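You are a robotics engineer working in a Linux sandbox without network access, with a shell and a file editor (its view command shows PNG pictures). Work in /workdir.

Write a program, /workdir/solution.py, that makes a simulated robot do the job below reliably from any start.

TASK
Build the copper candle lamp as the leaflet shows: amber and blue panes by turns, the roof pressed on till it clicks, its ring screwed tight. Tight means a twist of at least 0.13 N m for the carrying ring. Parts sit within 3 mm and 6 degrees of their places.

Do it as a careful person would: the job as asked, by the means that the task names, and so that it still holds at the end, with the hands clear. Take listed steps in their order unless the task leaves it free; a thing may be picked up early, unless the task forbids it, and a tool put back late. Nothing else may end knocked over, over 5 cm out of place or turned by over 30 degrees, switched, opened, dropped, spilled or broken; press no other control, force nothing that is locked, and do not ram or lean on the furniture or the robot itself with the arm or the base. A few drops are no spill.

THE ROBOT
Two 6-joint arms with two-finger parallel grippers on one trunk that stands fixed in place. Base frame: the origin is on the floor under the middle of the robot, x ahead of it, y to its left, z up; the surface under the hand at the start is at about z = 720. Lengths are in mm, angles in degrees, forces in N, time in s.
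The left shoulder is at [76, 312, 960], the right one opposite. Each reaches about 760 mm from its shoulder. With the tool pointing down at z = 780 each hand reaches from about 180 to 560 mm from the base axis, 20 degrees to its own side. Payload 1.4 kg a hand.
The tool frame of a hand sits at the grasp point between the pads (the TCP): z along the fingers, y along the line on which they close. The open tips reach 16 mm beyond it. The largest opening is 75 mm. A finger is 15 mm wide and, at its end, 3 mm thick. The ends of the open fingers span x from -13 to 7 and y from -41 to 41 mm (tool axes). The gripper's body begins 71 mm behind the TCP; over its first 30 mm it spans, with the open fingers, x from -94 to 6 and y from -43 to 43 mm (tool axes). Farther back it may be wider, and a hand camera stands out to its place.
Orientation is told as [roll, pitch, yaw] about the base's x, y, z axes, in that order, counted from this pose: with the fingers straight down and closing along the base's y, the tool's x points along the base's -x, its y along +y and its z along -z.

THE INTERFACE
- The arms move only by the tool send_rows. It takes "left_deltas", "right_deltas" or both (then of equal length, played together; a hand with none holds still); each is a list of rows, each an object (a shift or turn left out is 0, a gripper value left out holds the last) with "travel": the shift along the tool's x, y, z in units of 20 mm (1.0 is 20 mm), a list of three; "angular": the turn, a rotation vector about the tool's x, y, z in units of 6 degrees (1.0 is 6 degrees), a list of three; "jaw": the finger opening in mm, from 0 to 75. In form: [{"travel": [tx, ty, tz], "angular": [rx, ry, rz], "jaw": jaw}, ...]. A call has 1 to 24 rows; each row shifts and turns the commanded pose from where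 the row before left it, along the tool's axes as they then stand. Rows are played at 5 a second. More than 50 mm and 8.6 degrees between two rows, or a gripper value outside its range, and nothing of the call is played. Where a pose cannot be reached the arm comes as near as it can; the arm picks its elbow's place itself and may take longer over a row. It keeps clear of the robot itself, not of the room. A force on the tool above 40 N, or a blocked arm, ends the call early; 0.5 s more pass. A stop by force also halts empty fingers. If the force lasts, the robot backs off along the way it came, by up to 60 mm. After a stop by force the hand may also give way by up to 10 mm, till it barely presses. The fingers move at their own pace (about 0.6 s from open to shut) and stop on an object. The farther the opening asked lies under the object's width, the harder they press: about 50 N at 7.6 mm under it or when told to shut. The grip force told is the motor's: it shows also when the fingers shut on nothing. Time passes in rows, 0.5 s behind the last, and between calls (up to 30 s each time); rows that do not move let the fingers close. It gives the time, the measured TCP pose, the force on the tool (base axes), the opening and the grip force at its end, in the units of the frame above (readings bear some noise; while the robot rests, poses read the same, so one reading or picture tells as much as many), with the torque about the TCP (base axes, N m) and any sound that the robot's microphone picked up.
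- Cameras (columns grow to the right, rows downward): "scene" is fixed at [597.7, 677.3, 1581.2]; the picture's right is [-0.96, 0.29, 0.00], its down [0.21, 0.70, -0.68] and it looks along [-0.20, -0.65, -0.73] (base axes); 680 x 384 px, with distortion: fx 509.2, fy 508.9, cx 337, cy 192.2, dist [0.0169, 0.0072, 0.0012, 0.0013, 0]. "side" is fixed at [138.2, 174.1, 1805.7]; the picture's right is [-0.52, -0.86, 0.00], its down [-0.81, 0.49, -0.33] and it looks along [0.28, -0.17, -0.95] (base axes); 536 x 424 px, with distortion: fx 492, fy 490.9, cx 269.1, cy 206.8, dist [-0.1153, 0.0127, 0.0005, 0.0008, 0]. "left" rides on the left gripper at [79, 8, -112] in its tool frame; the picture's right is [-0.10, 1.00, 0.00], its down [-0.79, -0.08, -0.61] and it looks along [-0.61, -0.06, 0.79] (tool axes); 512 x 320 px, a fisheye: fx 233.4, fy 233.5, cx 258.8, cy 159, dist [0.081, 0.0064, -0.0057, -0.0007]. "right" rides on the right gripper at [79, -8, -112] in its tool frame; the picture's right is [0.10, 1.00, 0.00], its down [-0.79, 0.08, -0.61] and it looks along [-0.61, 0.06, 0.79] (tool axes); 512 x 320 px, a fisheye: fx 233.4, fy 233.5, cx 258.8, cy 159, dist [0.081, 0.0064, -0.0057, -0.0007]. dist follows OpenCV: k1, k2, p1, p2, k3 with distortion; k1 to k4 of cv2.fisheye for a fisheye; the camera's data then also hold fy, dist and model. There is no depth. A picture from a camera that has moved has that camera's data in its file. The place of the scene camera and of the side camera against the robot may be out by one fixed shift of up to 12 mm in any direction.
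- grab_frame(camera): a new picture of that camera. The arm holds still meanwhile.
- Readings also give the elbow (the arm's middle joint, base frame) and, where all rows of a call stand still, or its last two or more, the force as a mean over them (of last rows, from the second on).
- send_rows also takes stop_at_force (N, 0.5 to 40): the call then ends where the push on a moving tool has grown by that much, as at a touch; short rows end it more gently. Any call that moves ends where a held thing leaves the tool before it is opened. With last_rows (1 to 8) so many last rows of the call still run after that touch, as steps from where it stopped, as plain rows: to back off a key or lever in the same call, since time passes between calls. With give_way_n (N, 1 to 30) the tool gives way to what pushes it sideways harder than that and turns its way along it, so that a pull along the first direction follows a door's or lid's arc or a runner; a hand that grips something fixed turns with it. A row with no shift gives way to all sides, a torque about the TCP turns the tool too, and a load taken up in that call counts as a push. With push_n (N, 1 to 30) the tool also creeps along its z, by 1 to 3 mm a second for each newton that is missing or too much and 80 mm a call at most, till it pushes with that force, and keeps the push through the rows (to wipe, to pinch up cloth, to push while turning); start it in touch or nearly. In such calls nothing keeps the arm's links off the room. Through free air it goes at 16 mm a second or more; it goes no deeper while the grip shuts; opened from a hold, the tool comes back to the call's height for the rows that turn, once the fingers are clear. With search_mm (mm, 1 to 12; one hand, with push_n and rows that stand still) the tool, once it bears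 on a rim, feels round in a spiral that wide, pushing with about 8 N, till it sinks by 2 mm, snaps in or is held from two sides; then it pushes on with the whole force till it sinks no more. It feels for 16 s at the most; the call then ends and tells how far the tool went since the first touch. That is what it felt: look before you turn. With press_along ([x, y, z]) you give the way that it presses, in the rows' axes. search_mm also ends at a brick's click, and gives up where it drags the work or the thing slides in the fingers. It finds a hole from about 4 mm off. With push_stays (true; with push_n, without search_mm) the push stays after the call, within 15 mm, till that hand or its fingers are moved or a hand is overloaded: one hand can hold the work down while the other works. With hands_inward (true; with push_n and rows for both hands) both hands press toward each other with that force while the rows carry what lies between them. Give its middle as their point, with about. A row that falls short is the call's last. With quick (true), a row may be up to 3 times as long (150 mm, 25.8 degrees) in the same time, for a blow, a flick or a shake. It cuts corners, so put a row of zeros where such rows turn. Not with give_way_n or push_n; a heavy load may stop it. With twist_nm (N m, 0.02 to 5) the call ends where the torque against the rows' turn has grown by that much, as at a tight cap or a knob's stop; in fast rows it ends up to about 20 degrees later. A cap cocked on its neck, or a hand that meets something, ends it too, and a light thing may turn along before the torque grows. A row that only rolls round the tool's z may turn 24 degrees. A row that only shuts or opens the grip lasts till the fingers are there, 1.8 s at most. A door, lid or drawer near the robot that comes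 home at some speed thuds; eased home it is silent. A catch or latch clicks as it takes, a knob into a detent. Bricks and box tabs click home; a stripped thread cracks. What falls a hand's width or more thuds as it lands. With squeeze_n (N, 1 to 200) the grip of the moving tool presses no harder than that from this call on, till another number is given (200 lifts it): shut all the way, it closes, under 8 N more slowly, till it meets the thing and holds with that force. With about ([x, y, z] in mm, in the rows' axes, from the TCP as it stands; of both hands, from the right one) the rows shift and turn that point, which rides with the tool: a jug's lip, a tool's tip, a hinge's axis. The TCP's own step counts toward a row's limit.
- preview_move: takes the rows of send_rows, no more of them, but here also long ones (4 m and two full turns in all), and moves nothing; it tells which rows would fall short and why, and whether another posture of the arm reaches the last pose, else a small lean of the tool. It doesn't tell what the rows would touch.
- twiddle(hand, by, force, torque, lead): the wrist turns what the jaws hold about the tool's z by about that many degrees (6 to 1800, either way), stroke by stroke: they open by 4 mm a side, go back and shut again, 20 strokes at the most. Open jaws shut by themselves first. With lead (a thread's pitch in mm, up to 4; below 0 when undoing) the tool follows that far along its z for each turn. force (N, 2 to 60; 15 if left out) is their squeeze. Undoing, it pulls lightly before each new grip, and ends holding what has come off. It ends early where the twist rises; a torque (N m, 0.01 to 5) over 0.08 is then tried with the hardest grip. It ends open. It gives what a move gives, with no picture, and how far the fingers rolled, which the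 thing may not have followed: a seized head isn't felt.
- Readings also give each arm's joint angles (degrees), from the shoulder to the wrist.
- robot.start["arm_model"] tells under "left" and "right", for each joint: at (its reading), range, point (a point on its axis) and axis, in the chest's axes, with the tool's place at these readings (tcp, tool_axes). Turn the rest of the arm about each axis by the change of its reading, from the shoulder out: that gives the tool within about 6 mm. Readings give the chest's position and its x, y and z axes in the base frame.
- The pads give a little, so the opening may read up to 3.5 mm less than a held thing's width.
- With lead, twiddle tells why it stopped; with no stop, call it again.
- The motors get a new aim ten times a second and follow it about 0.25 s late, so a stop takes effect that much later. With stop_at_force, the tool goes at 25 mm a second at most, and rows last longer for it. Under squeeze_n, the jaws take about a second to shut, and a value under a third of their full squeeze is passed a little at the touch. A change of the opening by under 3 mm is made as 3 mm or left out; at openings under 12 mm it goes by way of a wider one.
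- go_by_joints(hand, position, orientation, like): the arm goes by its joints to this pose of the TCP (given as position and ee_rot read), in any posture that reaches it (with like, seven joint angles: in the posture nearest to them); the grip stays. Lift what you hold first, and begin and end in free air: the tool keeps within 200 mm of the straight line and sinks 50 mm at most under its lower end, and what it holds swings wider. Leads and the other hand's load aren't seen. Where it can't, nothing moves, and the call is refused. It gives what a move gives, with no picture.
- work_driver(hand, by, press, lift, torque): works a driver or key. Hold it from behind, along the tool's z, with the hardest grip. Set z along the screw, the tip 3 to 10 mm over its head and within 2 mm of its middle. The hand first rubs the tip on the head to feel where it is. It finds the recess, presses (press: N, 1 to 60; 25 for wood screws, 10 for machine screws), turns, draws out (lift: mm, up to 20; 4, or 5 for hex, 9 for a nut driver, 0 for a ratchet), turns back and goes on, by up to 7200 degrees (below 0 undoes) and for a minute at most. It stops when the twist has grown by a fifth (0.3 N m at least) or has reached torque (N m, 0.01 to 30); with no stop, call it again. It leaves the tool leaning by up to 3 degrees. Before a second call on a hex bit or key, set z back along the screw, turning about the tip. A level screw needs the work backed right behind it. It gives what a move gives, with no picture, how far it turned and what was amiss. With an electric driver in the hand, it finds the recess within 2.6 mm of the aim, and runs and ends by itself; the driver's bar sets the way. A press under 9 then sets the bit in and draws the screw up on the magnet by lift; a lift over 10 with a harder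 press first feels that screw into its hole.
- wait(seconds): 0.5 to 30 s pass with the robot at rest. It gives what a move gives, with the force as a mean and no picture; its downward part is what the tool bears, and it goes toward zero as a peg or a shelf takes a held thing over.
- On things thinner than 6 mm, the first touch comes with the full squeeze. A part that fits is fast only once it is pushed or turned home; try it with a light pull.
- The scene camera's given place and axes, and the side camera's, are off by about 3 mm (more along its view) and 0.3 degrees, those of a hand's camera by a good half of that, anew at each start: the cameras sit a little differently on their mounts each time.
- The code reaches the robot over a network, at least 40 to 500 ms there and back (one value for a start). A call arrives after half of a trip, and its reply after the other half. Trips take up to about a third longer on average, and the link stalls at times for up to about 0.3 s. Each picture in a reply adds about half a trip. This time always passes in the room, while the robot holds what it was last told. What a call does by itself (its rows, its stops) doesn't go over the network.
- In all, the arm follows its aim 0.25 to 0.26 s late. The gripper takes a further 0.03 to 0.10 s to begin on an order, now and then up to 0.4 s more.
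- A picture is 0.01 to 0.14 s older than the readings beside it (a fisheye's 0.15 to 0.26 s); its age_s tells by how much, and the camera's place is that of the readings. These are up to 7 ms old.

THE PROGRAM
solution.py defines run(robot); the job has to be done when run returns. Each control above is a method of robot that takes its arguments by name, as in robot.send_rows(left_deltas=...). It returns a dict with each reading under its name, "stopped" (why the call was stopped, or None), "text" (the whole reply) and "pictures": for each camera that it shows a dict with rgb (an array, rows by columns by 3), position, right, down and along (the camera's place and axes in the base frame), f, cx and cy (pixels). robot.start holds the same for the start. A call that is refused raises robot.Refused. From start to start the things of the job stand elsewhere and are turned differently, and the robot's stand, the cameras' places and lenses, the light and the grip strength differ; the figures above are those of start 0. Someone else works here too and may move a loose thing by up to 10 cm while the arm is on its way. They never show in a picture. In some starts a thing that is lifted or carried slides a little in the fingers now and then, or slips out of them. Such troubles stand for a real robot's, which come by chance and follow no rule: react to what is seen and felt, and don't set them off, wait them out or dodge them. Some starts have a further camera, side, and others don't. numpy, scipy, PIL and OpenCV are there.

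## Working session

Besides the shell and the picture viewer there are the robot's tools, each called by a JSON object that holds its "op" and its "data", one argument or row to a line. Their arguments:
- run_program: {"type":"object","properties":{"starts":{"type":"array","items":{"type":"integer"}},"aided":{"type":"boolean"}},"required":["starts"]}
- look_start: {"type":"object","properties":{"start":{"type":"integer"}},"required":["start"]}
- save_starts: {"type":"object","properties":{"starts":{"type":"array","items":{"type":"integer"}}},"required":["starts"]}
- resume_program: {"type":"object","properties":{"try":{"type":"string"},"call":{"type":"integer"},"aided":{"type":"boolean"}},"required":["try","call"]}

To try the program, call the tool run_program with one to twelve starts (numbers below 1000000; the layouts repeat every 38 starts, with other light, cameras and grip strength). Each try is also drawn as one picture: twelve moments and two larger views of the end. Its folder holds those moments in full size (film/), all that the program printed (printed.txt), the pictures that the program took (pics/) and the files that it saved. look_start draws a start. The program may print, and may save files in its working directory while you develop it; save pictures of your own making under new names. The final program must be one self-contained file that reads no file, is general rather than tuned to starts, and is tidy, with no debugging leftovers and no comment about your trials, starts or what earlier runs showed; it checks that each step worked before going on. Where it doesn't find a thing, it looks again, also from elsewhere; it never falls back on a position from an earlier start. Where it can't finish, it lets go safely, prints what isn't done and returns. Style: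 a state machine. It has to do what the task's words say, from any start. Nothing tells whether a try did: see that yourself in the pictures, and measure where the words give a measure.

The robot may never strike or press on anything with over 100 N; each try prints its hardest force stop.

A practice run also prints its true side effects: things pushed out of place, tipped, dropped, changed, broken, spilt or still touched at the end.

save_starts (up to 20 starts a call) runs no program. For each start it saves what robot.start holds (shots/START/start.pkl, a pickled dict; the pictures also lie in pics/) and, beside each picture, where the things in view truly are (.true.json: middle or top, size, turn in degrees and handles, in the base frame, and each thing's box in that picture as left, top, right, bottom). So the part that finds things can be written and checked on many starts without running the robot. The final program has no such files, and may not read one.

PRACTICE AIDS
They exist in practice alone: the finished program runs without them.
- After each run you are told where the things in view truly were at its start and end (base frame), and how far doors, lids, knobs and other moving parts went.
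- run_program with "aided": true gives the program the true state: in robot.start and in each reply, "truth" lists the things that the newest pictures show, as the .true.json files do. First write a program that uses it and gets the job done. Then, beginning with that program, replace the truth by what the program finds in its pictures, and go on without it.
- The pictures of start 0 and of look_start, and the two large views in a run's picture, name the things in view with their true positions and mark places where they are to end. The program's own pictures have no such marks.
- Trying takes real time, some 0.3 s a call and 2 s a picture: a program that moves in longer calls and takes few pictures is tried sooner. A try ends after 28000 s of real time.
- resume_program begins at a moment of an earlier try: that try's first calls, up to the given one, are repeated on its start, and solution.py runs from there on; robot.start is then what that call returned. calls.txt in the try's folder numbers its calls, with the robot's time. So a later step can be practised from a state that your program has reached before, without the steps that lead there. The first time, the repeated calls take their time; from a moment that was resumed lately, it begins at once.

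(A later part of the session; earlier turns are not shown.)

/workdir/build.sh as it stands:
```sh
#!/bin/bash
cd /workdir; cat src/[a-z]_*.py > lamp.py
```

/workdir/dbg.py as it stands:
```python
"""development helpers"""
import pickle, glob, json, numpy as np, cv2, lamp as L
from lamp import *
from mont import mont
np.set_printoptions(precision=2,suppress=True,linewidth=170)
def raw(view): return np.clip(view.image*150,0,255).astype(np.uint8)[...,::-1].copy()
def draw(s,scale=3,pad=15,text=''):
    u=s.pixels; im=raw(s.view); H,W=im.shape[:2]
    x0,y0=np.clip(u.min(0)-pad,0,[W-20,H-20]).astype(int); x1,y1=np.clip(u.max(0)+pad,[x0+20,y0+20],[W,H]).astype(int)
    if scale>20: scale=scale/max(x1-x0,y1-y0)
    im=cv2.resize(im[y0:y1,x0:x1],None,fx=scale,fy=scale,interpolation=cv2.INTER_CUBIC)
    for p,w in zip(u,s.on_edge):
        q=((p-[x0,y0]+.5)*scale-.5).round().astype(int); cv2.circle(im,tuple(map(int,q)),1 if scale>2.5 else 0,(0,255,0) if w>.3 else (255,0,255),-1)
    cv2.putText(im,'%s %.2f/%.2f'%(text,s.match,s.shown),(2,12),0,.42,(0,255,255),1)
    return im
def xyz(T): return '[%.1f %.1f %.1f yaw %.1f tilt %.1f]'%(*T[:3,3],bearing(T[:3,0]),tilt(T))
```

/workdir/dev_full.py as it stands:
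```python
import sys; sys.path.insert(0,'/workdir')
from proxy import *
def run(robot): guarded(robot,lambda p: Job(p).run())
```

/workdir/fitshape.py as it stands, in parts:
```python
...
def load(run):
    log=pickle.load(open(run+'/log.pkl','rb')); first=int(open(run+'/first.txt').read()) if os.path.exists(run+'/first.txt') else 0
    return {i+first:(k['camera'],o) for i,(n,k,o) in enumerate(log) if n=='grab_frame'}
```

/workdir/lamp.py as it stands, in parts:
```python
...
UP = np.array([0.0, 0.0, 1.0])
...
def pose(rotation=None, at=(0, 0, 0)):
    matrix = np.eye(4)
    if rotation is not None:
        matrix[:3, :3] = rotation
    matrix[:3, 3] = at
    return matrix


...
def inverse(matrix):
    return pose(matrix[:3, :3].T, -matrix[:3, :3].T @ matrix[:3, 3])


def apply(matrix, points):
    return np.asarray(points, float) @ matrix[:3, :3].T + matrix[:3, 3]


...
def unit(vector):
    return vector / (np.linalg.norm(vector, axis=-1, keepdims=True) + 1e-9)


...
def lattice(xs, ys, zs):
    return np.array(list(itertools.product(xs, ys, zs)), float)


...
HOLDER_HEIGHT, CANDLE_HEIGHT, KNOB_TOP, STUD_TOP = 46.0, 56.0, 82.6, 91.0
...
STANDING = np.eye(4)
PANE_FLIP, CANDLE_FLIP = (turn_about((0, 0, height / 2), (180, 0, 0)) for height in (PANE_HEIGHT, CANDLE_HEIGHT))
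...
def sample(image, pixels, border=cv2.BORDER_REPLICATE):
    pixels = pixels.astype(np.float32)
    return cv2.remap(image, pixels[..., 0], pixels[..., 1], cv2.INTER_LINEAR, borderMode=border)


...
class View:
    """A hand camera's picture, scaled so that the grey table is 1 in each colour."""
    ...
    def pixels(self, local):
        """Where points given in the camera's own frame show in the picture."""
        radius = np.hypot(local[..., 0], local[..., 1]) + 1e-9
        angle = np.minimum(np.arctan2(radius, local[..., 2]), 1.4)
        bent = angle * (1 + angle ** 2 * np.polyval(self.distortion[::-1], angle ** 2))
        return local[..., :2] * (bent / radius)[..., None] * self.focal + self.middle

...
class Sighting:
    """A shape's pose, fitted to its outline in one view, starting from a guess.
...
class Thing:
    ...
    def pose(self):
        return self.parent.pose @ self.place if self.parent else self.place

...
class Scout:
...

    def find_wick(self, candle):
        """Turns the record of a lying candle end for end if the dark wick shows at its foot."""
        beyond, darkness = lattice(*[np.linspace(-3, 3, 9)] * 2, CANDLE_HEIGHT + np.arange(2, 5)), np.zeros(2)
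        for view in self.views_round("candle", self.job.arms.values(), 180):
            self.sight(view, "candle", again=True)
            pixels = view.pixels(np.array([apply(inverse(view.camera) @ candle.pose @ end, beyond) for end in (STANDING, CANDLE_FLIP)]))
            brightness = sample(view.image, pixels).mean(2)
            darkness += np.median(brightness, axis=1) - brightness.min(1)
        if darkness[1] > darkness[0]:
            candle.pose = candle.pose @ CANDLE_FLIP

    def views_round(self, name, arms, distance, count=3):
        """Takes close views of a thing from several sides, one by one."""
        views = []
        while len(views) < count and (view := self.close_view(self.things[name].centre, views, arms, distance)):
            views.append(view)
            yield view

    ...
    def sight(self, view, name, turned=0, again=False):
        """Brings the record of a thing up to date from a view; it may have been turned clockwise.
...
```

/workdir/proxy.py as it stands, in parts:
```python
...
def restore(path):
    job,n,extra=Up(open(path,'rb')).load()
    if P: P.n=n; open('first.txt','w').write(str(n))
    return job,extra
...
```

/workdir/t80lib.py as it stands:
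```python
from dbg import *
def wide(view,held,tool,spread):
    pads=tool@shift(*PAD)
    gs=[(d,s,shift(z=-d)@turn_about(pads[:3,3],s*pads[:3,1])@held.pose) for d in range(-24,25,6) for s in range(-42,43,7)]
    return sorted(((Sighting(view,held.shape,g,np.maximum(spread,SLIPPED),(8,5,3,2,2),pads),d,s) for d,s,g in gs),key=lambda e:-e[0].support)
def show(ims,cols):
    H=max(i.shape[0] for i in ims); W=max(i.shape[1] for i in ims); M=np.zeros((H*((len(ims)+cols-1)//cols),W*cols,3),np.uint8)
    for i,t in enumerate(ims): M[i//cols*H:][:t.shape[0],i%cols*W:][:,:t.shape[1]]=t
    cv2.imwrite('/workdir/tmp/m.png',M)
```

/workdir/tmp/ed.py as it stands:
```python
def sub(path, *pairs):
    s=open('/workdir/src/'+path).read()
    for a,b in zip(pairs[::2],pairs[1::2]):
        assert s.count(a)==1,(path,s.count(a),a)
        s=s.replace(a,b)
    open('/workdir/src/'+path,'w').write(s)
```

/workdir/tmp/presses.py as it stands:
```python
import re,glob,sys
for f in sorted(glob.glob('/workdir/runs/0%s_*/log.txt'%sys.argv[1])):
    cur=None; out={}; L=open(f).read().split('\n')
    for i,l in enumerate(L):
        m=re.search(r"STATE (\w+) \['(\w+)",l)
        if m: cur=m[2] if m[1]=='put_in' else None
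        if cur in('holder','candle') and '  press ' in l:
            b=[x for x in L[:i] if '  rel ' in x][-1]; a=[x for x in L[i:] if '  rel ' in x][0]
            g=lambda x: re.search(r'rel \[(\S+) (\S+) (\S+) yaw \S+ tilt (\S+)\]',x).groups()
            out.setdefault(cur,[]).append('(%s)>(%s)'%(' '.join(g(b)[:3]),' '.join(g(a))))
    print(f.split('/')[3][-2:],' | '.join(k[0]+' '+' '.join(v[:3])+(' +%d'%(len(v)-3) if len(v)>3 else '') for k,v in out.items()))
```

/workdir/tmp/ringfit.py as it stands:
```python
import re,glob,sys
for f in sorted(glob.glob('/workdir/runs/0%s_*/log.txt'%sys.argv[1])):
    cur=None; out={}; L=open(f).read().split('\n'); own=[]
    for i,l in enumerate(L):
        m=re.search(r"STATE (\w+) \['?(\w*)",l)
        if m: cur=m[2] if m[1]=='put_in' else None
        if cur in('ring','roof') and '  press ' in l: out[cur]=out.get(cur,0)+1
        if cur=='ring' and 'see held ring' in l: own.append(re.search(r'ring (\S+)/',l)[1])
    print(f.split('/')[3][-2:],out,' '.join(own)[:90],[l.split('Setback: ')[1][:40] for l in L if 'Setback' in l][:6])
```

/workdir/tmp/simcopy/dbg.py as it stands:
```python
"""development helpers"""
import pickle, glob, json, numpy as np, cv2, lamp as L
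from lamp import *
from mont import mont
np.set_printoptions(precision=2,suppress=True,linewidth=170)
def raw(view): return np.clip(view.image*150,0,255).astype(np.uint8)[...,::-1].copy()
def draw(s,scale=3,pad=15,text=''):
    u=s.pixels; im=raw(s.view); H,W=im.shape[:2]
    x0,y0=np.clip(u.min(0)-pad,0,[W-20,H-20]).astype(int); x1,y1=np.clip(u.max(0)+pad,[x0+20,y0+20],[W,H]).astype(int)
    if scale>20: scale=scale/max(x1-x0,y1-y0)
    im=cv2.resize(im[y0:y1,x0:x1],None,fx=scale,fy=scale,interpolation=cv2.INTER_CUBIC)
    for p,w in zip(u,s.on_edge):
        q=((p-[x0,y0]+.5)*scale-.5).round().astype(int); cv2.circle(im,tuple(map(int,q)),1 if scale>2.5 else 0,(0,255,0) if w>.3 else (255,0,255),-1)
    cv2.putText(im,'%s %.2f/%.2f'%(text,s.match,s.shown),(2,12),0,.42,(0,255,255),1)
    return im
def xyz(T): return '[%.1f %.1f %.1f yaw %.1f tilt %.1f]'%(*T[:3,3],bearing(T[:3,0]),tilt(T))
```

View /workdir/tmp/m.png

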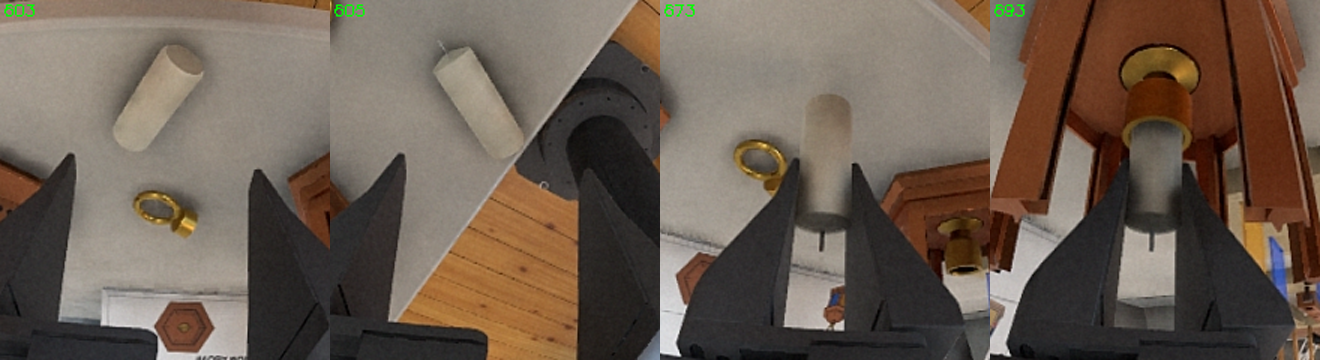

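```bash
cd /workdir && cat > t85.py <<'E'
from proxy import *
from t80lib import show
log=pickle.load(open('runs/043_start91/log.pkl','rb'))
job,_=restore('runs/043_start91/snap_choose607.pkl'); c=job.things['candle']; ims=[]
for n in (603,605,607,610,612,614,616):
    name,k,o=log[n-559]; v=View(k['camera'],o['pictures'][k['camera']],job.calibration)
    s=Sighting(v,CANDLE,c.pose,ON_TABLE,(9,6,4,3,2,2)); out=[]
    for end in (STANDING,CANDLE_FLIP):
        beyond=lattice(*[np.linspace(-3,3,9)]*2,CANDLE_HEIGHT+np.arange(2,5))
        b=sample(v.image,v.pixels(apply(inverse(v.camera)@s.pose@end,beyond))[None]).mean(2)[0]
        wick=apply(inverse(v.camera)@s.pose@end,np.outer(CANDLE_HEIGHT+np.arange(1.5,5),UP))
        across=unit(np.cross(wick[0],wick[-1]))
        p=sample(v.image,v.pixels(wick[:,None]+np.arange(-4,4.1,.5)[:,None]*across)).mean((0,2))
        out.append('dark %.2f ridge %.2f'%(np.median(b)-b.min(),np.abs(2*p[3:-3]-p[:-6]-p[6:]).max()))
    print(n,out); ims.append(draw(s,300,text=str(n)))
show(ims,4)
E
python t85.py
```

```text
603 ['dark 0.03 ridge 0.02', 'dark 0.14 ridge 0.04']
605 ['dark 0.16 ridge 0.13', 'dark 0.21 ridge 0.03']
607 ['dark 0.74 ridge 0.27', 'dark 0.12 ridge 0.04']
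610 ['dark 0.06 ridge 0.01', 'dark 0.06 ridge 0.02']
612 ['dark 0.10 ridge 0.03', 'dark 0.13 ridge 0.07']
614 ['dark 0.07 ridge 0.05', 'dark 0.15 ridge 0.04']
616 ['dark 0.05 ridge 0.06', 'dark 0.14 ridge 0.06']
```

View /workdir/tmp/m.png

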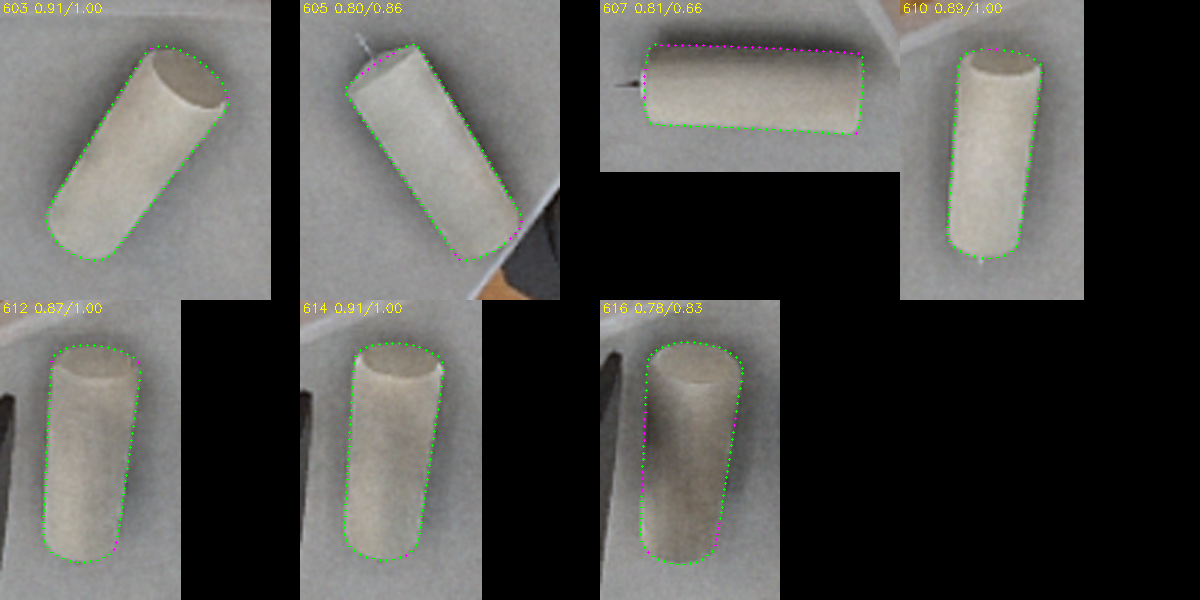

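```bash
cd /workdir/tmp && python - <<'E'
from ed import sub
import re
s=open('/workdir/src/e_scout.py').read()
a=s.index('    def find_wick'); b=s.index('    def views_round')
s=s[:a]+'''    def find_wick(self, candle):
        """Turns the record of a lying candle end for end if the wick's thin line shows at its foot."""
        lines = np.zeros(2)
        for view in self.views_round("candle", self.job.arms.values(), 180, 4):
            self.sight(view, "candle", again=True)
            for k, end in enumerate((STANDING, CANDLE_FLIP)):
                wick = apply(inverse(view.camera) @ candle.pose @ end, np.outer(CANDLE_HEIGHT + np.arange(1.5, 5), UP))
                across = np.outer(np.arange(-4, 4.1, 0.5), unit(np.cross(wick[0], wick[-1])))
                profile = sample(view.image, view.pixels(wick[:, None] + across)).mean((0, 2))
                lines[k] += np.abs(2 * profile[3:-3] - profile[:-6] - profile[6:]).max()
        if lines[1] > lines[0]:
            candle.pose = candle.pose @ CANDLE_FLIP

'''+s[b:]
open('/workdir/src/e_scout.py','w').write(s)
E
cd ..; ./build.sh; cp lamp.py tmp/lamp_044.py; cp dev_full.py solution.py; python -c "import lamp"
```

```text
(no output)
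```

{"op": "run_program", "data": {
  "starts": [76,77,78,79,80,81,82,83,84,85,86,87]
}}

```text
start 76: the program ran to its end; ended at 1058 s after 704 calls; force stops 0; side effects: none; picture: runs/044_start76/film.png
truly, at the start (base frame, mm): copper frame middle [460.0, -56.0, 780.0], turned -146.0 degrees; candle holder middle [440.0, -228.0, 743.0], turned 93.0 degrees; short candle middle [370.0, 97.0, 750.0], turned 65.0 degrees; amber pane middle [508.0, 236.0, 777.0], turned -113.0 degrees; blue pane middle [474.0, 157.0, 777.0], turned -113.0 degrees; amber pane middle [520.0, 137.0, 777.0], turned -113.0 degrees; blue pane middle [554.0, 216.0, 777.0], turned -113.0 degrees; amber pane middle [600.0, 196.0, 777.0], turned -113.0 degrees; blue pane middle [566.0, 117.0, 777.0], turned -113.0 degrees; copper roof middle [572.0, -253.0, 765.0], turned -90.0 degrees; carrying ring middle [460.0, -386.0, 728.0], turned 161.0 degrees; button peg middle [440.0, 440.0, 748.0], turned 180.0 degrees; button peg middle [490.0, 440.0, 748.0], turned 180.0 degrees; cedar rail middle [545.0, 440.0, 801.0], turned -90.0 degrees; drilled stile middle [390.0, 700.0, 738.0], turned -90.0 degrees; rail rack middle [525.0, 440.0, 733.0], turned -90.0 degrees
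truly, at the end (base frame, mm): copper frame middle [385.0, 43.0, 780.0], turned -146.0 degrees; candle holder middle [385.0, 42.0, 756.0], turned 86.0 degrees; short candle middle [385.0, 42.0, 791.0], turned 85.0 degrees; amber pane middle [439.0, 46.0, 789.0], turned -86.0 degrees; blue pane middle [331.0, 39.0, 789.0], turned -86.0 degrees; amber pane middle [361.0, -6.0, 789.0], turned 154.0 degrees; blue pane middle [408.0, 92.0, 789.0], turned 154.0 degrees; amber pane middle [355.0, 87.0, 789.0], turned -146.0 degrees; blue pane middle [416.0, -2.0, 789.0], turned -146.0 degrees; copper roof middle [385.0, 43.0, 877.0], turned -86.0 degrees; carrying ring middle [385.0, 43.0, 940.0], turned 144.0 degrees; button peg middle [440.0, 440.0, 748.0], turned 180.0 degrees; button peg middle [490.0, 440.0, 748.0], turned 180.0 degrees; cedar rail middle [545.0, 440.0, 801.0], turned -90.0 degrees; rail rack middle [525.0, 440.0, 733.0], turned -90.0 degrees; cedar rail middle [605.0, 440.0, 801.0], turned -90.0 degrees

start 77: the program ran to its end; ended at 1033 s after 660 calls; force stops 0; side effects: none; picture: runs/044_start77/film.png
truly, at the start (base frame, mm): copper frame middle [446.0, -5.0, 780.0], turned -18.0 degrees; candle holder middle [446.0, -338.0, 743.0], turned -13.0 degrees; short candle middle [363.0, 208.0, 750.0], turned 115.0 degrees; amber pane middle [507.0, 241.0, 777.0], turned -88.0 degrees; blue pane middle [510.0, 155.0, 777.0], turned -88.0 degrees; amber pane middle [560.0, 157.0, 777.0], turned -88.0 degrees; blue pane middle [557.0, 243.0, 777.0], turned -88.0 degrees; amber pane middle [607.0, 245.0, 777.0], turned -88.0 degrees; blue pane middle [610.0, 159.0, 777.0], turned -88.0 degrees; copper roof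 middle [575.0, -230.0, 765.0], turned -90.0 degrees; carrying ring middle [449.0, -144.0, 728.0], turned 162.0 degrees; button peg middle [440.0, 490.0, 748.0], turned 180.0 degrees; button peg middle [490.0, 490.0, 748.0], turned 180.0 degrees; drilled stile middle [390.0, 750.0, 738.0], turned -90.0 degrees; cedar rail middle [545.0, 490.0, 801.0], turned -90.0 degrees; rail rack middle [525.0, 490.0, 733.0], turned -90.0 degrees
truly, at the end (base frame, mm): copper frame middle [447.0, -9.0, 780.0], turned -38.0 degrees; candle holder middle [447.0, -9.0, 756.0], turned -18.0 degrees; short candle middle [447.0, -9.0, 791.0], turned 115.0 degrees; amber pane middle [468.0, -59.0, 789.0], turned -158.0 degrees; blue pane middle [426.0, 41.0, 789.0], turned -158.0 degrees; amber pane middle [393.0, -2.0, 789.0], turned -98.0 degrees; blue pane middle [414.0, -52.0, 789.0], turned 142.0 degrees; amber pane middle [479.0, 34.0, 789.0], turned 142.0 degrees; blue pane middle [500.0, -16.0, 789.0], turned -98.0 degrees; copper roof middle [447.0, -9.0, 877.0], turned -98.0 degrees; carrying ring middle [447.0, -9.0, 940.0], turned 158.0 degrees; button peg middle [440.0, 490.0, 748.0], turned 180.0 degrees; button peg middle [490.0, 490.0, 748.0], turned 180.0 degrees; cedar rail middle [545.0, 490.0, 801.0], turned -90.0 degrees; rail rack middle [525.0, 490.0, 733.0], turned -90.0 degrees; cedar rail middle [605.0, 490.0, 801.0], turned -90.0 degrees

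start 78: the program ran to its end; ended at 888 s after 577 calls; force stops 0; side effects: none; picture: runs/044_start78/film.png
truly, at the start (base frame, mm): copper frame middle [408.0, -50.0, 780.0], turned -95.0 degrees; candle holder middle [539.0, 20.0, 743.0], turned -18.0 degrees; short candle middle [361.0, 169.0, 750.0], turned -17.0 degrees; amber pane middle [495.0, 314.0, 777.0], turned -98.0 degrees; blue pane middle [483.0, 229.0, 777.0], turned -98.0 degrees; amber pane middle [532.0, 222.0, 777.0], turned -98.0 degrees; blue pane middle [544.0, 307.0, 777.0], turned -98.0 degrees; amber pane middle [594.0, 300.0, 777.0], turned -98.0 degrees; blue pane middle [582.0, 214.0, 777.0], turned -98.0 degrees; copper roof middle [572.0, -144.0, 765.0], turned -94.0 degrees; carrying ring middle [430.0, -213.0, 728.0], turned 66.0 degrees; button peg middle [440.0, 590.0, 748.0], turned 180.0 degrees; button peg middle [490.0, 590.0, 748.0], turned 180.0 degrees; cedar rail middle [545.0, 590.0, 801.0], turned -90.0 degrees; rail rack middle [525.0, 590.0, 733.0], turned -90.0 degrees; cedar rail middle [605.0, 590.0, 801.0], turned -90.0 degrees
truly, at the end (base frame, mm): copper frame middle [390.0, 40.0, 780.0], turned -90.0 degrees; candle holder middle [391.0, 40.0, 756.0], turned -48.0 degrees; short candle middle [391.0, 40.0, 791.0], turned -75.0 degrees; amber pane middle [417.0, 87.0, 789.0], turned 150.0 degrees; blue pane middle [364.0, -7.0, 789.0], turned 150.0 degrees; amber pane middle [336.0, 39.0, 789.0], turned -90.0 degrees; blue pane middle [363.0, 86.0, 789.0], turned -150.0 degrees; amber pane middle [417.0, -7.0, 789.0], turned -150.0 degrees; blue pane middle [444.0, 40.0, 789.0], turned -90.0 degrees; copper roof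 middle [390.0, 40.0, 877.0], turned -90.0 degrees; carrying ring middle [390.0, 40.0, 940.0], turned 140.0 degrees; button peg middle [440.0, 590.0, 748.0], turned 180.0 degrees; pane rack middle [538.0, 264.0, 732.0], turned -98.0 degrees; button peg middle [490.0, 590.0, 748.0], turned 180.0 degrees; cedar rail middle [545.0, 590.0, 801.0], turned -90.0 degrees; rail rack middle [525.0, 590.0, 733.0], turned -90.0 degrees

start 79: the program ran to its end; ended at 908 s after 584 calls; force stops 0; side effects: none; picture: runs/044_start79/film.png
truly, at the start (base frame, mm): copper frame middle [487.0, -27.0, 780.0], turned 95.0 degrees; candle holder middle [360.0, 5.0, 743.0], turned 163.0 degrees; short candle middle [313.0, 132.0, 750.0], turned -118.0 degrees; amber pane middle [433.0, 306.0, 777.0], turned -124.0 degrees; blue pane middle [384.0, 235.0, 777.0], turned -124.0 degrees; amber pane middle [426.0, 207.0, 777.0], turned -124.0 degrees; blue pane middle [474.0, 278.0, 777.0], turned -124.0 degrees; amber pane middle [516.0, 249.0, 777.0], turned -124.0 degrees; blue pane middle [467.0, 178.0, 777.0], turned -124.0 degrees; copper roof middle [564.0, -236.0, 765.0], turned -97.0 degrees; carrying ring middle [388.0, -171.0, 728.0], turned 51.0 degrees; button peg middle [390.0, 490.0, 748.0], turned 180.0 degrees; button peg middle [440.0, 490.0, 748.0], turned 180.0 degrees; cedar rail middle [495.0, 490.0, 801.0], turned -90.0 degrees; drilled stile middle [340.0, 750.0, 738.0], turned -90.0 degrees; rail rack middle [475.0, 490.0, 733.0], turned -90.0 degrees
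truly, at the end (base frame, mm): copper frame middle [386.0, 38.0, 780.0], turned 106.0 degrees; candle holder middle [386.0, 37.0, 756.0], turned -161.0 degrees; short candle middle [386.0, 37.0, 791.0], turned -155.0 degrees; amber pane middle [399.0, 91.0, 789.0], turned 166.0 degrees; blue pane middle [373.0, -14.0, 789.0], turned 166.0 degrees; amber pane middle [334.0, 22.0, 789.0], turned -73.0 degrees; blue pane middle [347.0, 75.0, 789.0], turned -134.0 degrees; amber pane middle [425.0, 0.0, 789.0], turned -134.0 degrees; blue pane middle [438.0, 53.0, 789.0], turned -74.0 degrees; copper roof middle [386.0, 38.0, 877.0], turned -14.0 degrees; carrying ring middle [386.0, 38.0, 940.0], turned 147.0 degrees; button peg middle [390.0, 490.0, 748.0], turned 180.0 degrees; cedar rail middle [495.0, 490.0, 801.0], turned -90.0 degrees; button peg middle [440.0, 490.0, 748.0], turned 180.0 degrees; pane rack middle [450.0, 242.0, 732.0], turned -124.0 degrees; cedar rail middle [555.0, 490.0, 801.0], turned -90.0 degrees

start 80: the program ran to its end; ended at 844 s after 577 calls; force stops 0; side effects: none; picture: runs/044_start80/film.png
truly, at the start (base frame, mm): copper frame middle [408.0, -27.0, 780.0], turned -83.0 degrees; candle holder middle [284.0, -127.0, 743.0], turned 10.0 degrees; short candle middle [266.0, 56.0, 750.0], turned 139.0 degrees; amber pane middle [288.0, 246.0, 777.0], turned -101.0 degrees; blue pane middle [272.0, 162.0, 777.0], turned -101.0 degrees; amber pane middle [321.0, 152.0, 777.0], turned -101.0 degrees; blue pane middle [337.0, 237.0, 777.0], turned -101.0 degrees; amber pane middle [386.0, 227.0, 777.0], turned -101.0 degrees; blue pane middle [370.0, 143.0, 777.0], turned -101.0 degrees; copper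 roof middle [453.0, -283.0, 765.0], turned -82.0 degrees; carrying ring middle [274.0, -196.0, 728.0], turned 88.0 degrees; pane rack middle [329.0, 194.0, 732.0], turned -101.0 degrees; cedar rail middle [445.0, 440.0, 801.0], turned -90.0 degrees; button peg middle [340.0, 440.0, 748.0], turned 180.0 degrees; button peg middle [390.0, 440.0, 748.0], turned 180.0 degrees; cedar rail middle [505.0, 440.0, 801.0], turned -90.0 degrees
truly, at the end (base frame, mm): copper frame middle [338.0, 5.0, 780.0], turned -92.0 degrees; candle holder middle [337.0, 5.0, 756.0], turned 21.0 degrees; short candle middle [337.0, 5.0, 791.0], turned 115.0 degrees; amber pane middle [366.0, 51.0, 789.0], turned 148.0 degrees; blue pane middle [312.0, 52.0, 789.0], turned -152.0 degrees; amber pane middle [364.0, -42.0, 789.0], turned -152.0 degrees; blue pane middle [392.0, 4.0, 789.0], turned -92.0 degrees; amber pane middle [283.0, 6.0, 789.0], turned -92.0 degrees; blue pane middle [309.0, -41.0, 789.0], turned 149.0 degrees; copper roof middle [338.0, 5.0, 877.0], turned -32.0 degrees; carrying ring middle [338.0, 5.0, 940.0], turned 148.0 degrees; button peg middle [340.0, 440.0, 748.0], turned 180.0 degrees; cedar rail middle [445.0, 440.0, 801.0], turned -90.0 degrees; button peg middle [390.0, 440.0, 748.0], turned 180.0 degrees; cedar rail middle [505.0, 440.0, 801.0], turned -90.0 degrees; rail rack middle [425.0, 440.0, 733.0], turned -90.0 degrees

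start 81: the program ran to its end; ended at 908 s after 534 calls; force stops 0; side effects: none; picture: runs/044_start81/film.png
truly, at the start (base frame, mm): copper frame middle [484.0, -56.0, 780.0], turned -86.0 degrees; candle holder middle [333.0, -8.0, 743.0], turned -89.0 degrees; short candle middle [318.0, 129.0, 750.0], turned -118.0 degrees; amber pane middle [394.0, 196.0, 777.0], turned -77.0 degrees; blue pane middle [414.0, 112.0, 777.0], turned -77.0 degrees; amber pane middle [462.0, 123.0, 777.0], turned -77.0 degrees; blue pane middle [443.0, 207.0, 777.0], turned -77.0 degrees; amber pane middle [491.0, 219.0, 777.0], turned -77.0 degrees; blue pane middle [511.0, 135.0, 777.0], turned -77.0 degrees; copper roof middle [522.0, -271.0, 765.0], turned -89.0 degrees; carrying ring middle [367.0, -236.0, 728.0], turned -38.0 degrees; pane rack middle [452.0, 165.0, 732.0], turned -77.0 degrees; button peg middle [390.0, 440.0, 748.0], turned 180.0 degrees; cedar rail middle [495.0, 440.0, 801.0], turned -90.0 degrees; button peg middle [440.0, 440.0, 748.0], turned 180.0 degrees; rail rack middle [475.0, 440.0, 733.0], turned -90.0 degrees
truly, at the end (base frame, mm): copper frame middle [336.0, -18.0, 780.0], turned -97.0 degrees; candle holder middle [336.0, -17.0, 756.0], turned -146.0 degrees; short candle middle [336.0, -17.0, 791.0], turned 178.0 degrees; amber pane middle [368.0, 26.0, 789.0], turned -37.0 degrees; blue pane middle [315.0, 32.0, 789.0], turned -157.0 degrees; amber pane middle [358.0, -67.0, 789.0], turned -157.0 degrees; blue pane middle [390.0, -24.0, 789.0], turned -97.0 degrees; amber pane middle [283.0, -11.0, 789.0], turned -97.0 degrees; blue pane middle [304.0, -61.0, 789.0], turned 143.0 degrees;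 copper roof middle [336.0, -18.0, 877.0], turned -37.0 degrees; carrying ring middle [336.0, -18.0, 940.0], turned -37.0 degrees; button peg middle [390.0, 440.0, 748.0], turned 180.0 degrees; cedar rail middle [495.0, 440.0, 801.0], turned -90.0 degrees; button peg middle [440.0, 440.0, 748.0], turned 180.0 degrees; rail rack middle [475.0, 440.0, 733.0], turned -90.0 degrees; cedar rail middle [555.0, 440.0, 801.0], turned -90.0 degrees

start 82: the program ran to its end; ended at 824 s after 569 calls; force stops 0; side effects: none; picture: runs/044_start82/film.png
truly, at the start (base frame, mm): copper frame middle [345.0, 73.0, 780.0], turned -102.0 degrees; candle holder middle [508.0, 159.0, 743.0], turned 102.0 degrees; short candle middle [285.0, 294.0, 750.0], turned -131.0 degrees; amber pane middle [409.0, 384.0, 777.0], turned -101.0 degrees; blue pane middle [393.0, 300.0, 777.0], turned -101.0 degrees; amber pane middle [442.0, 290.0, 777.0], turned -101.0 degrees; blue pane middle [458.0, 374.0, 777.0], turned -101.0 degrees; amber pane middle [507.0, 365.0, 777.0], turned -101.0 degrees; blue pane middle [491.0, 280.0, 777.0], turned -101.0 degrees; copper roof middle [474.0, -146.0, 765.0], turned -90.0 degrees; carrying ring middle [262.0, -221.0, 728.0], turned 102.0 degrees; pane rack middle [450.0, 332.0, 732.0], turned -101.0 degrees; cedar rail middle [445.0, 590.0, 801.0], turned -90.0 degrees; button peg middle [340.0, 590.0, 748.0], turned 180.0 degrees; button peg middle [390.0, 590.0, 748.0], turned 180.0 degrees; cedar rail middle [505.0, 590.0, 801.0], turned -90.0 degrees
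truly, at the end (base frame, mm): copper frame middle [354.0, 70.0, 780.0], turned -122.0 degrees; candle holder middle [354.0, 70.0, 756.0], turned 83.0 degrees; short candle middle [354.0, 70.0, 791.0], turned 133.0 degrees; amber pane middle [402.0, 96.0, 789.0], turned -62.0 degrees; blue pane middle [306.0, 45.0, 789.0], turned 118.0 degrees; amber pane middle [308.0, 99.0, 789.0], turned -122.0 degrees; blue pane middle [400.0, 42.0, 789.0], turned -122.0 degrees; amber pane middle [352.0, 16.0, 789.0], turned 178.0 degrees; blue pane middle [356.0, 125.0, 789.0], turned 178.0 degrees; copper roof middle [354.0, 70.0, 877.0], turned -62.0 degrees; carrying ring middle [354.0, 70.0, 940.0], turned 159.0 degrees; pane rack middle [450.0, 332.0, 732.0], turned -101.0 degrees; cedar rail middle [445.0, 590.0, 801.0], turned -90.0 degrees; button peg middle [340.0, 590.0, 748.0], turned 180.0 degrees; button peg middle [390.0, 590.0, 748.0], turned 180.0 degrees; cedar rail middle [505.0, 590.0, 801.0], turned -90.0 degrees

start 83: the program ran to its end; ended at 1141 s after 719 calls; force stops 0; side effects: none; picture: runs/044_start83/film.png
truly, at the start (base frame, mm): copper frame middle [571.0, 28.0, 780.0], turned -93.0 degrees; candle holder middle [429.0, 19.0, 743.0], turned 135.0 degrees; short candle middle [391.0, 83.0, 750.0], turned -144.0 degrees; amber pane middle [468.0, 303.0, 777.0], turned -105.0 degrees; blue pane middle [446.0, 220.0, 777.0], turned -105.0 degrees; amber pane middle [495.0, 207.0, 777.0], turned -105.0 degrees; blue pane middle [516.0, 291.0, 777.0], turned -105.0 degrees; amber pane middle [565.0, 278.0, 777.0], turned -105.0 degrees; blue pane middle [543.0, 195.0, 777.0], turned -105.0 degrees; copper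 roof middle [609.0, -179.0, 765.0], turned -105.0 degrees; carrying ring middle [472.0, -270.0, 728.0], turned 33.0 degrees; pane rack middle [506.0, 249.0, 732.0], turned -105.0 degrees; button peg middle [490.0, 540.0, 748.0], turned 180.0 degrees
truly, at the end (base frame, mm): copper frame middle [472.0, 21.0, 780.0], turned -89.0 degrees; candle holder middle [472.0, 21.0, 756.0], turned -104.0 degrees; short candle middle [472.0, 20.0, 791.0], turned 157.0 degrees; amber pane middle [500.0, -25.0, 789.0], turned -148.0 degrees; blue pane middle [446.0, -27.0, 789.0], turned 151.0 degrees; amber pane middle [418.0, 20.0, 789.0], turned -89.0 degrees; blue pane middle [444.0, 67.0, 789.0], turned -149.0 degrees; amber pane middle [498.0, 69.0, 789.0], turned 151.0 degrees; blue pane middle [526.0, 23.0, 789.0], turned -89.0 degrees; copper roof middle [472.0, 21.0, 877.0], turned -89.0 degrees; carrying ring middle [472.0, 21.0, 940.0], turned 50.0 degrees; button peg middle [490.0, 540.0, 748.0], turned 180.0 degrees; pane rack middle [506.0, 249.0, 732.0], turned -105.0 degrees; button peg middle [540.0, 540.0, 748.0], turned 180.0 degrees; cedar rail middle [595.0, 540.0, 801.0], turned -90.0 degrees; rail rack middle [575.0, 540.0, 733.0], turned -90.0 degrees

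start 84: the program ran to its end; ended at 962 s after 565 calls; force stops 0; side effects: none; picture: runs/044_start84/film.png
truly, at the start (base frame, mm): copper frame middle [547.0, 30.0, 780.0], turned -3.0 degrees; candle holder middle [389.0, 34.0, 743.0], turned -109.0 degrees; short candle middle [395.0, 136.0, 750.0], turned 139.0 degrees; amber pane middle [500.0, 272.0, 777.0], turned -91.0 degrees; blue pane middle [498.0, 186.0, 777.0], turned -91.0 degrees; amber pane middle [548.0, 185.0, 777.0], turned -91.0 degrees; blue pane middle [550.0, 271.0, 777.0], turned -91.0 degrees; amber pane middle [600.0, 270.0, 777.0], turned -91.0 degrees; blue pane middle [598.0, 184.0, 777.0], turned -91.0 degrees; copper roof middle [611.0, -257.0, 765.0], turned -96.0 degrees; carrying ring middle [424.0, -70.0, 728.0], turned 96.0 degrees; pane rack middle [549.0, 228.0, 732.0], turned -91.0 degrees; button peg middle [490.0, 490.0, 748.0], turned 180.0 degrees; button peg middle [540.0, 490.0, 748.0], turned 180.0 degrees; cedar rail middle [595.0, 490.0, 801.0], turned -90.0 degrees; rail rack middle [575.0, 490.0, 733.0], turned -90.0 degrees
truly, at the end (base frame, mm): copper frame middle [439.0, 54.0, 780.0], turned -20.0 degrees; candle holder middle [439.0, 54.0, 756.0], turned -101.0 degrees; short candle middle [439.0, 53.0, 791.0], turned 117.0 degrees; amber pane middle [492.0, 63.0, 789.0], turned -80.0 degrees; blue pane middle [386.0, 45.0, 789.0], turned -80.0 degrees; amber pane middle [405.0, 95.0, 789.0], turned -140.0 degrees; blue pane middle [458.0, 104.0, 789.0], turned 160.0 degrees; amber pane middle [421.0, 3.0, 789.0], turned 160.0 degrees; blue pane middle [474.0, 12.0, 789.0], turned -140.0 degrees; copper roof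 middle [439.0, 54.0, 877.0], turned -80.0 degrees; carrying ring middle [439.0, 54.0, 940.0], turned 160.0 degrees; button peg middle [490.0, 490.0, 748.0], turned 180.0 degrees; button peg middle [540.0, 490.0, 748.0], turned 180.0 degrees; cedar rail middle [595.0, 490.0, 801.0], turned -90.0 degrees; pane rack middle [549.0, 228.0, 732.0], turned -91.0 degrees; rail rack middle [575.0, 490.0, 733.0], turned -90.0 degrees

start 85: the program ran to its end; ended at 943 s after 515 calls; force stops 0; side effects: none; picture: runs/044_start85/film.png
truly, at the start (base frame, mm): copper frame middle [491.0, 27.0, 780.0], turned 49.0 degrees; candle holder middle [448.0, -167.0, 743.0], turned -89.0 degrees; short candle middle [324.0, 113.0, 750.0], turned 92.0 degrees; amber pane middle [494.0, 362.0, 777.0], turned -106.0 degrees; blue pane middle [470.0, 279.0, 777.0], turned -106.0 degrees; amber pane middle [519.0, 266.0, 777.0], turned -106.0 degrees; blue pane middle [542.0, 348.0, 777.0], turned -106.0 degrees; amber pane middle [590.0, 335.0, 777.0], turned -106.0 degrees; blue pane middle [567.0, 252.0, 777.0], turned -106.0 degrees; copper roof middle [575.0, -180.0, 765.0], turned -90.0 degrees; carrying ring middle [379.0, -215.0, 728.0], turned -80.0 degrees; button peg middle [440.0, 540.0, 748.0], turned 180.0 degrees; button peg middle [490.0, 540.0, 748.0], turned 180.0 degrees; cedar rail middle [545.0, 540.0, 801.0], turned -90.0 degrees; rail rack middle [525.0, 540.0, 733.0], turned -90.0 degrees; drilled stile middle [390.0, 800.0, 738.0], turned -90.0 degrees
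truly, at the end (base frame, mm): copper frame middle [406.0, 67.0, 780.0], turned 41.0 degrees; candle holder middle [407.0, 67.0, 756.0], turned -63.0 degrees; short candle middle [407.0, 67.0, 791.0], turned 94.0 degrees; amber pane middle [424.0, 118.0, 789.0], turned 161.0 degrees; blue pane middle [389.0, 16.0, 789.0], turned 161.0 degrees; amber pane middle [354.0, 56.0, 789.0], turned -79.0 degrees; blue pane middle [370.0, 107.0, 789.0], turned -139.0 degrees; amber pane middle [442.0, 26.0, 789.0], turned -139.0 degrees; blue pane middle [459.0, 77.0, 789.0], turned -79.0 degrees; copper roof middle [406.0, 67.0, 877.0], turned -19.0 degrees; carrying ring middle [406.0, 67.0, 940.0], turned -28.0 degrees; button peg middle [440.0, 540.0, 748.0], turned 180.0 degrees; button peg middle [490.0, 540.0, 748.0], turned 180.0 degrees; cedar rail middle [545.0, 540.0, 801.0], turned -90.0 degrees; pane rack middle [530.0, 307.0, 732.0], turned -106.0 degrees; rail rack middle [525.0, 540.0, 733.0], turned -90.0 degrees

start 86: the program ran to its end; ended at 877 s after 520 calls; force stops 0; side effects: none; picture: runs/044_start86/film.png
truly, at the start (base frame, mm): copper frame middle [406.0, -14.0, 780.0], turned 167.0 degrees; candle holder middle [524.0, -202.0, 743.0], turned 63.0 degrees; short candle middle [358.0, 107.0, 750.0], turned -81.0 degrees; amber pane middle [414.0, 255.0, 777.0], turned -57.0 degrees; blue pane middle [461.0, 183.0, 777.0], turned -57.0 degrees; amber pane middle [503.0, 210.0, 777.0], turned -57.0 degrees; blue pane middle [456.0, 282.0, 777.0], turned -57.0 degrees; amber pane middle [497.0, 310.0, 777.0], turned -57.0 degrees; blue pane middle [544.0, 238.0, 777.0], turned -57.0 degrees; copper roof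 middle [499.0, -353.0, 765.0], turned -88.0 degrees; carrying ring middle [425.0, -209.0, 728.0], turned 168.0 degrees; button peg middle [390.0, 490.0, 748.0], turned 180.0 degrees; button peg middle [440.0, 490.0, 748.0], turned 180.0 degrees; cedar rail middle [495.0, 490.0, 801.0], turned -90.0 degrees; rail rack middle [475.0, 490.0, 733.0], turned -90.0 degrees; drilled stile middle [340.0, 750.0, 738.0], turned -90.0 degrees
truly, at the end (base frame, mm): copper frame middle [413.0, -17.0, 780.0], turned 150.0 degrees; candle holder middle [413.0, -16.0, 756.0], turned 50.0 degrees; short candle middle [413.0, -16.0, 791.0], turned -94.0 degrees; amber pane middle [359.0, -17.0, 789.0], turned -90.0 degrees; blue pane middle [386.0, 30.0, 789.0], turned -149.0 degrees; amber pane middle [441.0, -63.0, 789.0], turned -150.0 degrees; blue pane middle [387.0, -64.0, 789.0], turned 150.0 degrees; amber pane middle [440.0, 31.0, 789.0], turned 150.0 degrees; blue pane middle [468.0, -16.0, 789.0], turned -90.0 degrees; copper roof middle [413.0, -17.0, 877.0], turned -30.0 degrees; carrying ring middle [413.0, -17.0, 940.0], turned 160.0 degrees; button peg middle [390.0, 490.0, 748.0], turned 180.0 degrees; cedar rail middle [495.0, 490.0, 801.0], turned -90.0 degrees; button peg middle [440.0, 490.0, 748.0], turned 180.0 degrees; rail rack middle [475.0, 490.0, 733.0], turned -90.0 degrees; cedar rail middle [555.0, 490.0, 801.0], turned -90.0 degrees

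start 87: the program ran to its end; ended at 953 s after 532 calls; force stops 0; side effects: none; picture: runs/044_start87/film.png
truly, at the start (base frame, mm): copper frame middle [523.0, -32.0, 780.0], turned -91.0 degrees; candle holder middle [440.0, -233.0, 743.0], turned -12.0 degrees; short candle middle [382.0, -74.0, 750.0], turned -43.0 degrees; amber pane middle [469.0, 207.0, 777.0], turned -77.0 degrees; blue pane middle [488.0, 123.0, 777.0], turned -77.0 degrees; amber pane middle [537.0, 134.0, 777.0], turned -77.0 degrees; blue pane middle [518.0, 218.0, 777.0], turned -77.0 degrees; amber pane middle [567.0, 229.0, 777.0], turned -77.0 degrees; blue pane middle [586.0, 145.0, 777.0], turned -77.0 degrees; copper roof middle [625.0, -280.0, 765.0], turned -90.0 degrees; carrying ring middle [403.0, -161.0, 728.0], turned -174.0 degrees; button peg middle [490.0, 440.0, 748.0], turned 180.0 degrees; drilled stile middle [440.0, 700.0, 738.0], turned -90.0 degrees; button peg middle [540.0, 440.0, 748.0], turned 180.0 degrees; cedar rail middle [595.0, 440.0, 801.0], turned -90.0 degrees; plain stile middle [515.0, 700.0, 738.0], turned -90.0 degrees
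truly, at the end (base frame, mm): copper frame middle [436.0, -11.0, 780.0], turned -94.0 degrees; candle holder middle [436.0, -11.0, 756.0], turned 36.0 degrees; short candle middle [437.0, -11.0, 791.0], turned -38.0 degrees; amber pane middle [382.0, -7.0, 789.0], turned -94.0 degrees; blue pane middle [411.0, 38.0, 789.0], turned -154.0 degrees; amber pane middle [460.0, -59.0, 789.0], turned -154.0 degrees; blue pane middle [405.0, -56.0, 789.0], turned 146.0 degrees; amber pane middle [466.0, 35.0, 789.0], turned 146.0 degrees; blue pane middle [489.0, -14.0, 789.0], turned -94.0 degrees; copper roof middle [436.0, -11.0, 877.0], turned -93.0 degrees; carrying ring middle [436.0, -11.0, 940.0], turned 147.0 degrees; button peg middle [490.0, 440.0, 748.0], turned 180.0 degrees; button peg middle [540.0, 440.0, 748.0], turned 180.0 degrees; cedar rail middle [595.0, 440.0, 801.0], turned -90.0 degrees; rail rack middle [575.0, 440.0, 733.0], turned -90.0 degrees; pane rack middle [528.0, 176.0, 732.0], turned -77.0 degrees
```

```bash
cd /workdir; for d in runs/044_*; do echo "== $d: $(grep -E 'Setback|Not done|built|Trace' $d/log.txt | cut -c1-70 | sed 's/Setback: //' | tr '\n' ';')"; grep "twist" $d/log.txt | tail -2 | cut -c1-110; done; python tmp/presses.py 44; python tmp/ringfit.py 44 | cut -c1-32
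```

```text
== runs/044_start76: [123] the candle does not go into its seat;[189] the candle does not go into its seat;[704] The lamp is built.;
[696]   twist (90, 5) gone 5.5 [-1.6, 2.8, 0.1] [-0.01, -0.04, -0.15]
[697]   twist (25, 2.5) gone 21.8 [-2.3, 1.6, 1.4] [-0.17, -0.1, 0.42]
== runs/044_start77: [127] the candle does not go into its seat;[660] The lamp is built.;
[652]   twist (90, 5) gone 4.7 [-2.9, 2.8, 0.6] [-0.06, -0.08, -0.16]
[653]   twist (25, 2.5) gone 21.5 [2.2, -3.1, 4.2] [0.07, 0.2, 0.52]
== runs/044_start78: [56] the holder can't be put in as it is held;[97] the candle is not where it was;[332] the roof is not where it was;[577] The lamp is built.;
[569]   twist (90, 5) gone 12.4 [-0.8, 0.4, 0.2] [0.04, 0.03, -0.05]
[570]   twist (25, 2.5) gone 22.3 [-3.1, 0.6, 3.1] [-0.09, 0.12, 0.51]
== runs/044_start79: [94] the candle can't be put in as it is held;[432] the ring is not where it was;[463] the ring is not where it was;[584] The lamp is built.;
[576]   twist (90, 5) gone 3.1 [-0.6, 3.5, 0.1] [-0.21, -0.05, -0.22]
[577]   twist (25, 2.5) gone 21.6 [0.1, -0.2, 5.8] [0.19, 0.15, 0.56]
== runs/044_start80: [319] the roof is not where it was;[577] The lamp is built.;
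[569]   twist (90, 5) gone 6.0 [-2.1, 2.3, 0.5] [-0.11, -0.25, -0.18]
[570]   twist (25, 2.5) gone 22.0 [-1.0, -2.0, 5.3] [0.06, 0.15, 0.46]
== runs/044_start81: [173] the amber pane 3 does not show as it was held;[391] the ring is not where it was;[534] The lamp is built.;
[526]   twist (90, 5) gone 4.3 [-0.3, 2.6, -0.2] [-0.06, -0.1, -0.14]
[527]   twist (25, 2.5) gone 21.8 [-1.1, -1.4, 6.4] [0.05, 0.12, 0.49]
== runs/044_start82: [259] the blue pane 3 has slipped out of the fingers;[569] The lamp is built.;
[561]   twist (90, 5) gone 3.2 [-1.2, 2.1, -0.9] [-0.05, -0.07, -0.2]
[562]   twist (25, 2.5) gone 21.7 [1.7, -2.0, 4.3] [0.01, 0.06, 0.47]
== runs/044_start83: [70] the frame is not where it was;[82] the holder can't be put in as it is held;[719] The lamp is built.;
[711]   twist (90, 5) gone 9.8 [-2.8, -3.0, -0.8] [0.09, -0.04, 0.14]
[712]   twist (25, 2.5) gone 23.0 [-2.5, -2.7, 1.8] [0.15, -0.07, 0.45]
== runs/044_start84: [56] the frame is not where it was;[565] The lamp is built.;
[557]   twist (90, 5) gone 8.4 [-3.4, 1.7, -0.9] [-0.05, -0.07, -0.09]
[558]   twist (25, 2.5) gone 21.6 [-0.9, 0.0, 4.4] [-0.02, 0.01, 0.54]
== runs/044_start85: [515] The lamp is built.;
[507]   twist (90, 5) gone 12.2 [-0.9, 2.2, -0.3] [0.01, 0.02, -0.13]
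[508]   twist (25, 2.5) gone 22.0 [0.6, -3.5, 3.6] [0.15, 0.15, 0.5]
== runs/044_start86: [520] The lamp is built.;
[512]   twist (90, 5) gone 4.1 [-1.9, 2.0, -0.4] [-0.03, -0.11, -0.14]
[513]   twist (25, 2.5) gone 21.7 [1.5, -2.4, 4.9] [0.0, 0.11, 0.39]
== runs/044_start87: [532] The lamp is built.;
[524]   twist (90, 5) gone 8.9 [-2.6, 2.5, 0.6] [-0.06, -0.12, -0.07]
[525]   twist (25, 2.5) gone 22.8 [-3.2, 1.1, -0.1] [-0.15, -0.09, 0.41]
76 h (-0.2 -0.4 25.4)>(0.2 -0.4 13.2 0.1) | c (-0.6 1.1 67.0)>(-1.1 1.0 51.8 0.1) (-1.8 1.3 66.2)>(-3.2 1.3 52.0 0.2) (1.6 -0.9 66.9)>(1.2 -1.4 50.9 0.2) +6
77 h (0.5 0.6 26.6)>(1.6 -0.3 12.7 0.8) | c (0.8 0.2 63.4)>(1.1 -0.7 53.3 0.7) (-0.1 2.7 67.7)>(0.4 1.8 53.5 0.2) (0.3 -0.4 67.1)>(0.5 -0.5 53.3 0.2) +2
78 h (0.7 -0.1 27.6)>(0.4 -0.8 12.6 0.6) | c (-0.2 0.4 64.6)>(0.3 -0.3 41.7 0.1)
79 h (0.3 1.1 23.6)>(0.1 -1.3 13.1 0.1) | c (-0.6 -0.3 65.0)>(-0.5 -0.4 42.2 0.3)
80 h (-0.3 0.4 25.7)>(-0.2 -0.5 12.9 0.5) | c (-0.8 -0.6 66.7)>(-0.4 -0.2 42.3 0.1)
81 h (0.7 0.2 27.5)>(0.5 0.1 12.9 0.1) | c (1.6 0.8 67.5)>(0.0 0.8 42.1 0.4)
82 h (0.2 -0.0 25.5)>(0.9 -0.0 12.9 0.2) | c (0.4 -0.5 65.5)>(-0.7 -0.1 42.5 0.1)
83 h (-0.1 -0.3 26.9)>(0.6 -0.4 13.2 0.2) | c (-0.1 -0.2 64.8)>(0.3 -0.4 42.8 0.7)
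84 h (-0.3 0.0 26.4)>(-0.5 -0.5 12.6 0.5) | c (0.3 0.7 63.8)>(-0.2 -0.1 43.3 0.5)
85 h (0.6 -0.5 27.7)>(1.0 -0.0 13.1 0.2) | c (-0.3 0.7 66.7)>(1.0 0.2 42.0 0.4)
86 h (-0.7 -0.6 27.1)>(0.0 -0.1 12.9 0.2) | c (-0.8 0.4 63.3)>(0.7 0.4 41.9 0.1)
87 h (0.5 0.1 28.7)>(1.0 0.4 13.2 0.1) | c (0.1 -0.6 65.5)>(0.9 -0.7 42.5 0.2)
76 {'roof': 1, 'ring': 2} 0.71 0
77 {'roof': 1, 'ring': 4} 0.55 0
78 {'roof': 1, 'ring': 2} 0.63 0
79 {'roof': 2, 'ring': 1} 0.61 0
80 {'roof': 1, 'ring': 1} 0.63 0
81 {'roof': 1, 'ring': 1} 0.62 0
82 {'roof': 1, 'ring': 3} 0.59 0
83 {'roof': 1, 'ring': 2} 0.59 0
84 {'roof': 1, 'ring': 2} 0.79 0
85 {'roof': 1, 'ring': 1} 0.67 0
86 {'roof': 1, 'ring': 1} 0.61 0
87 {'roof': 1, 'ring': 2} 0.59 0
```

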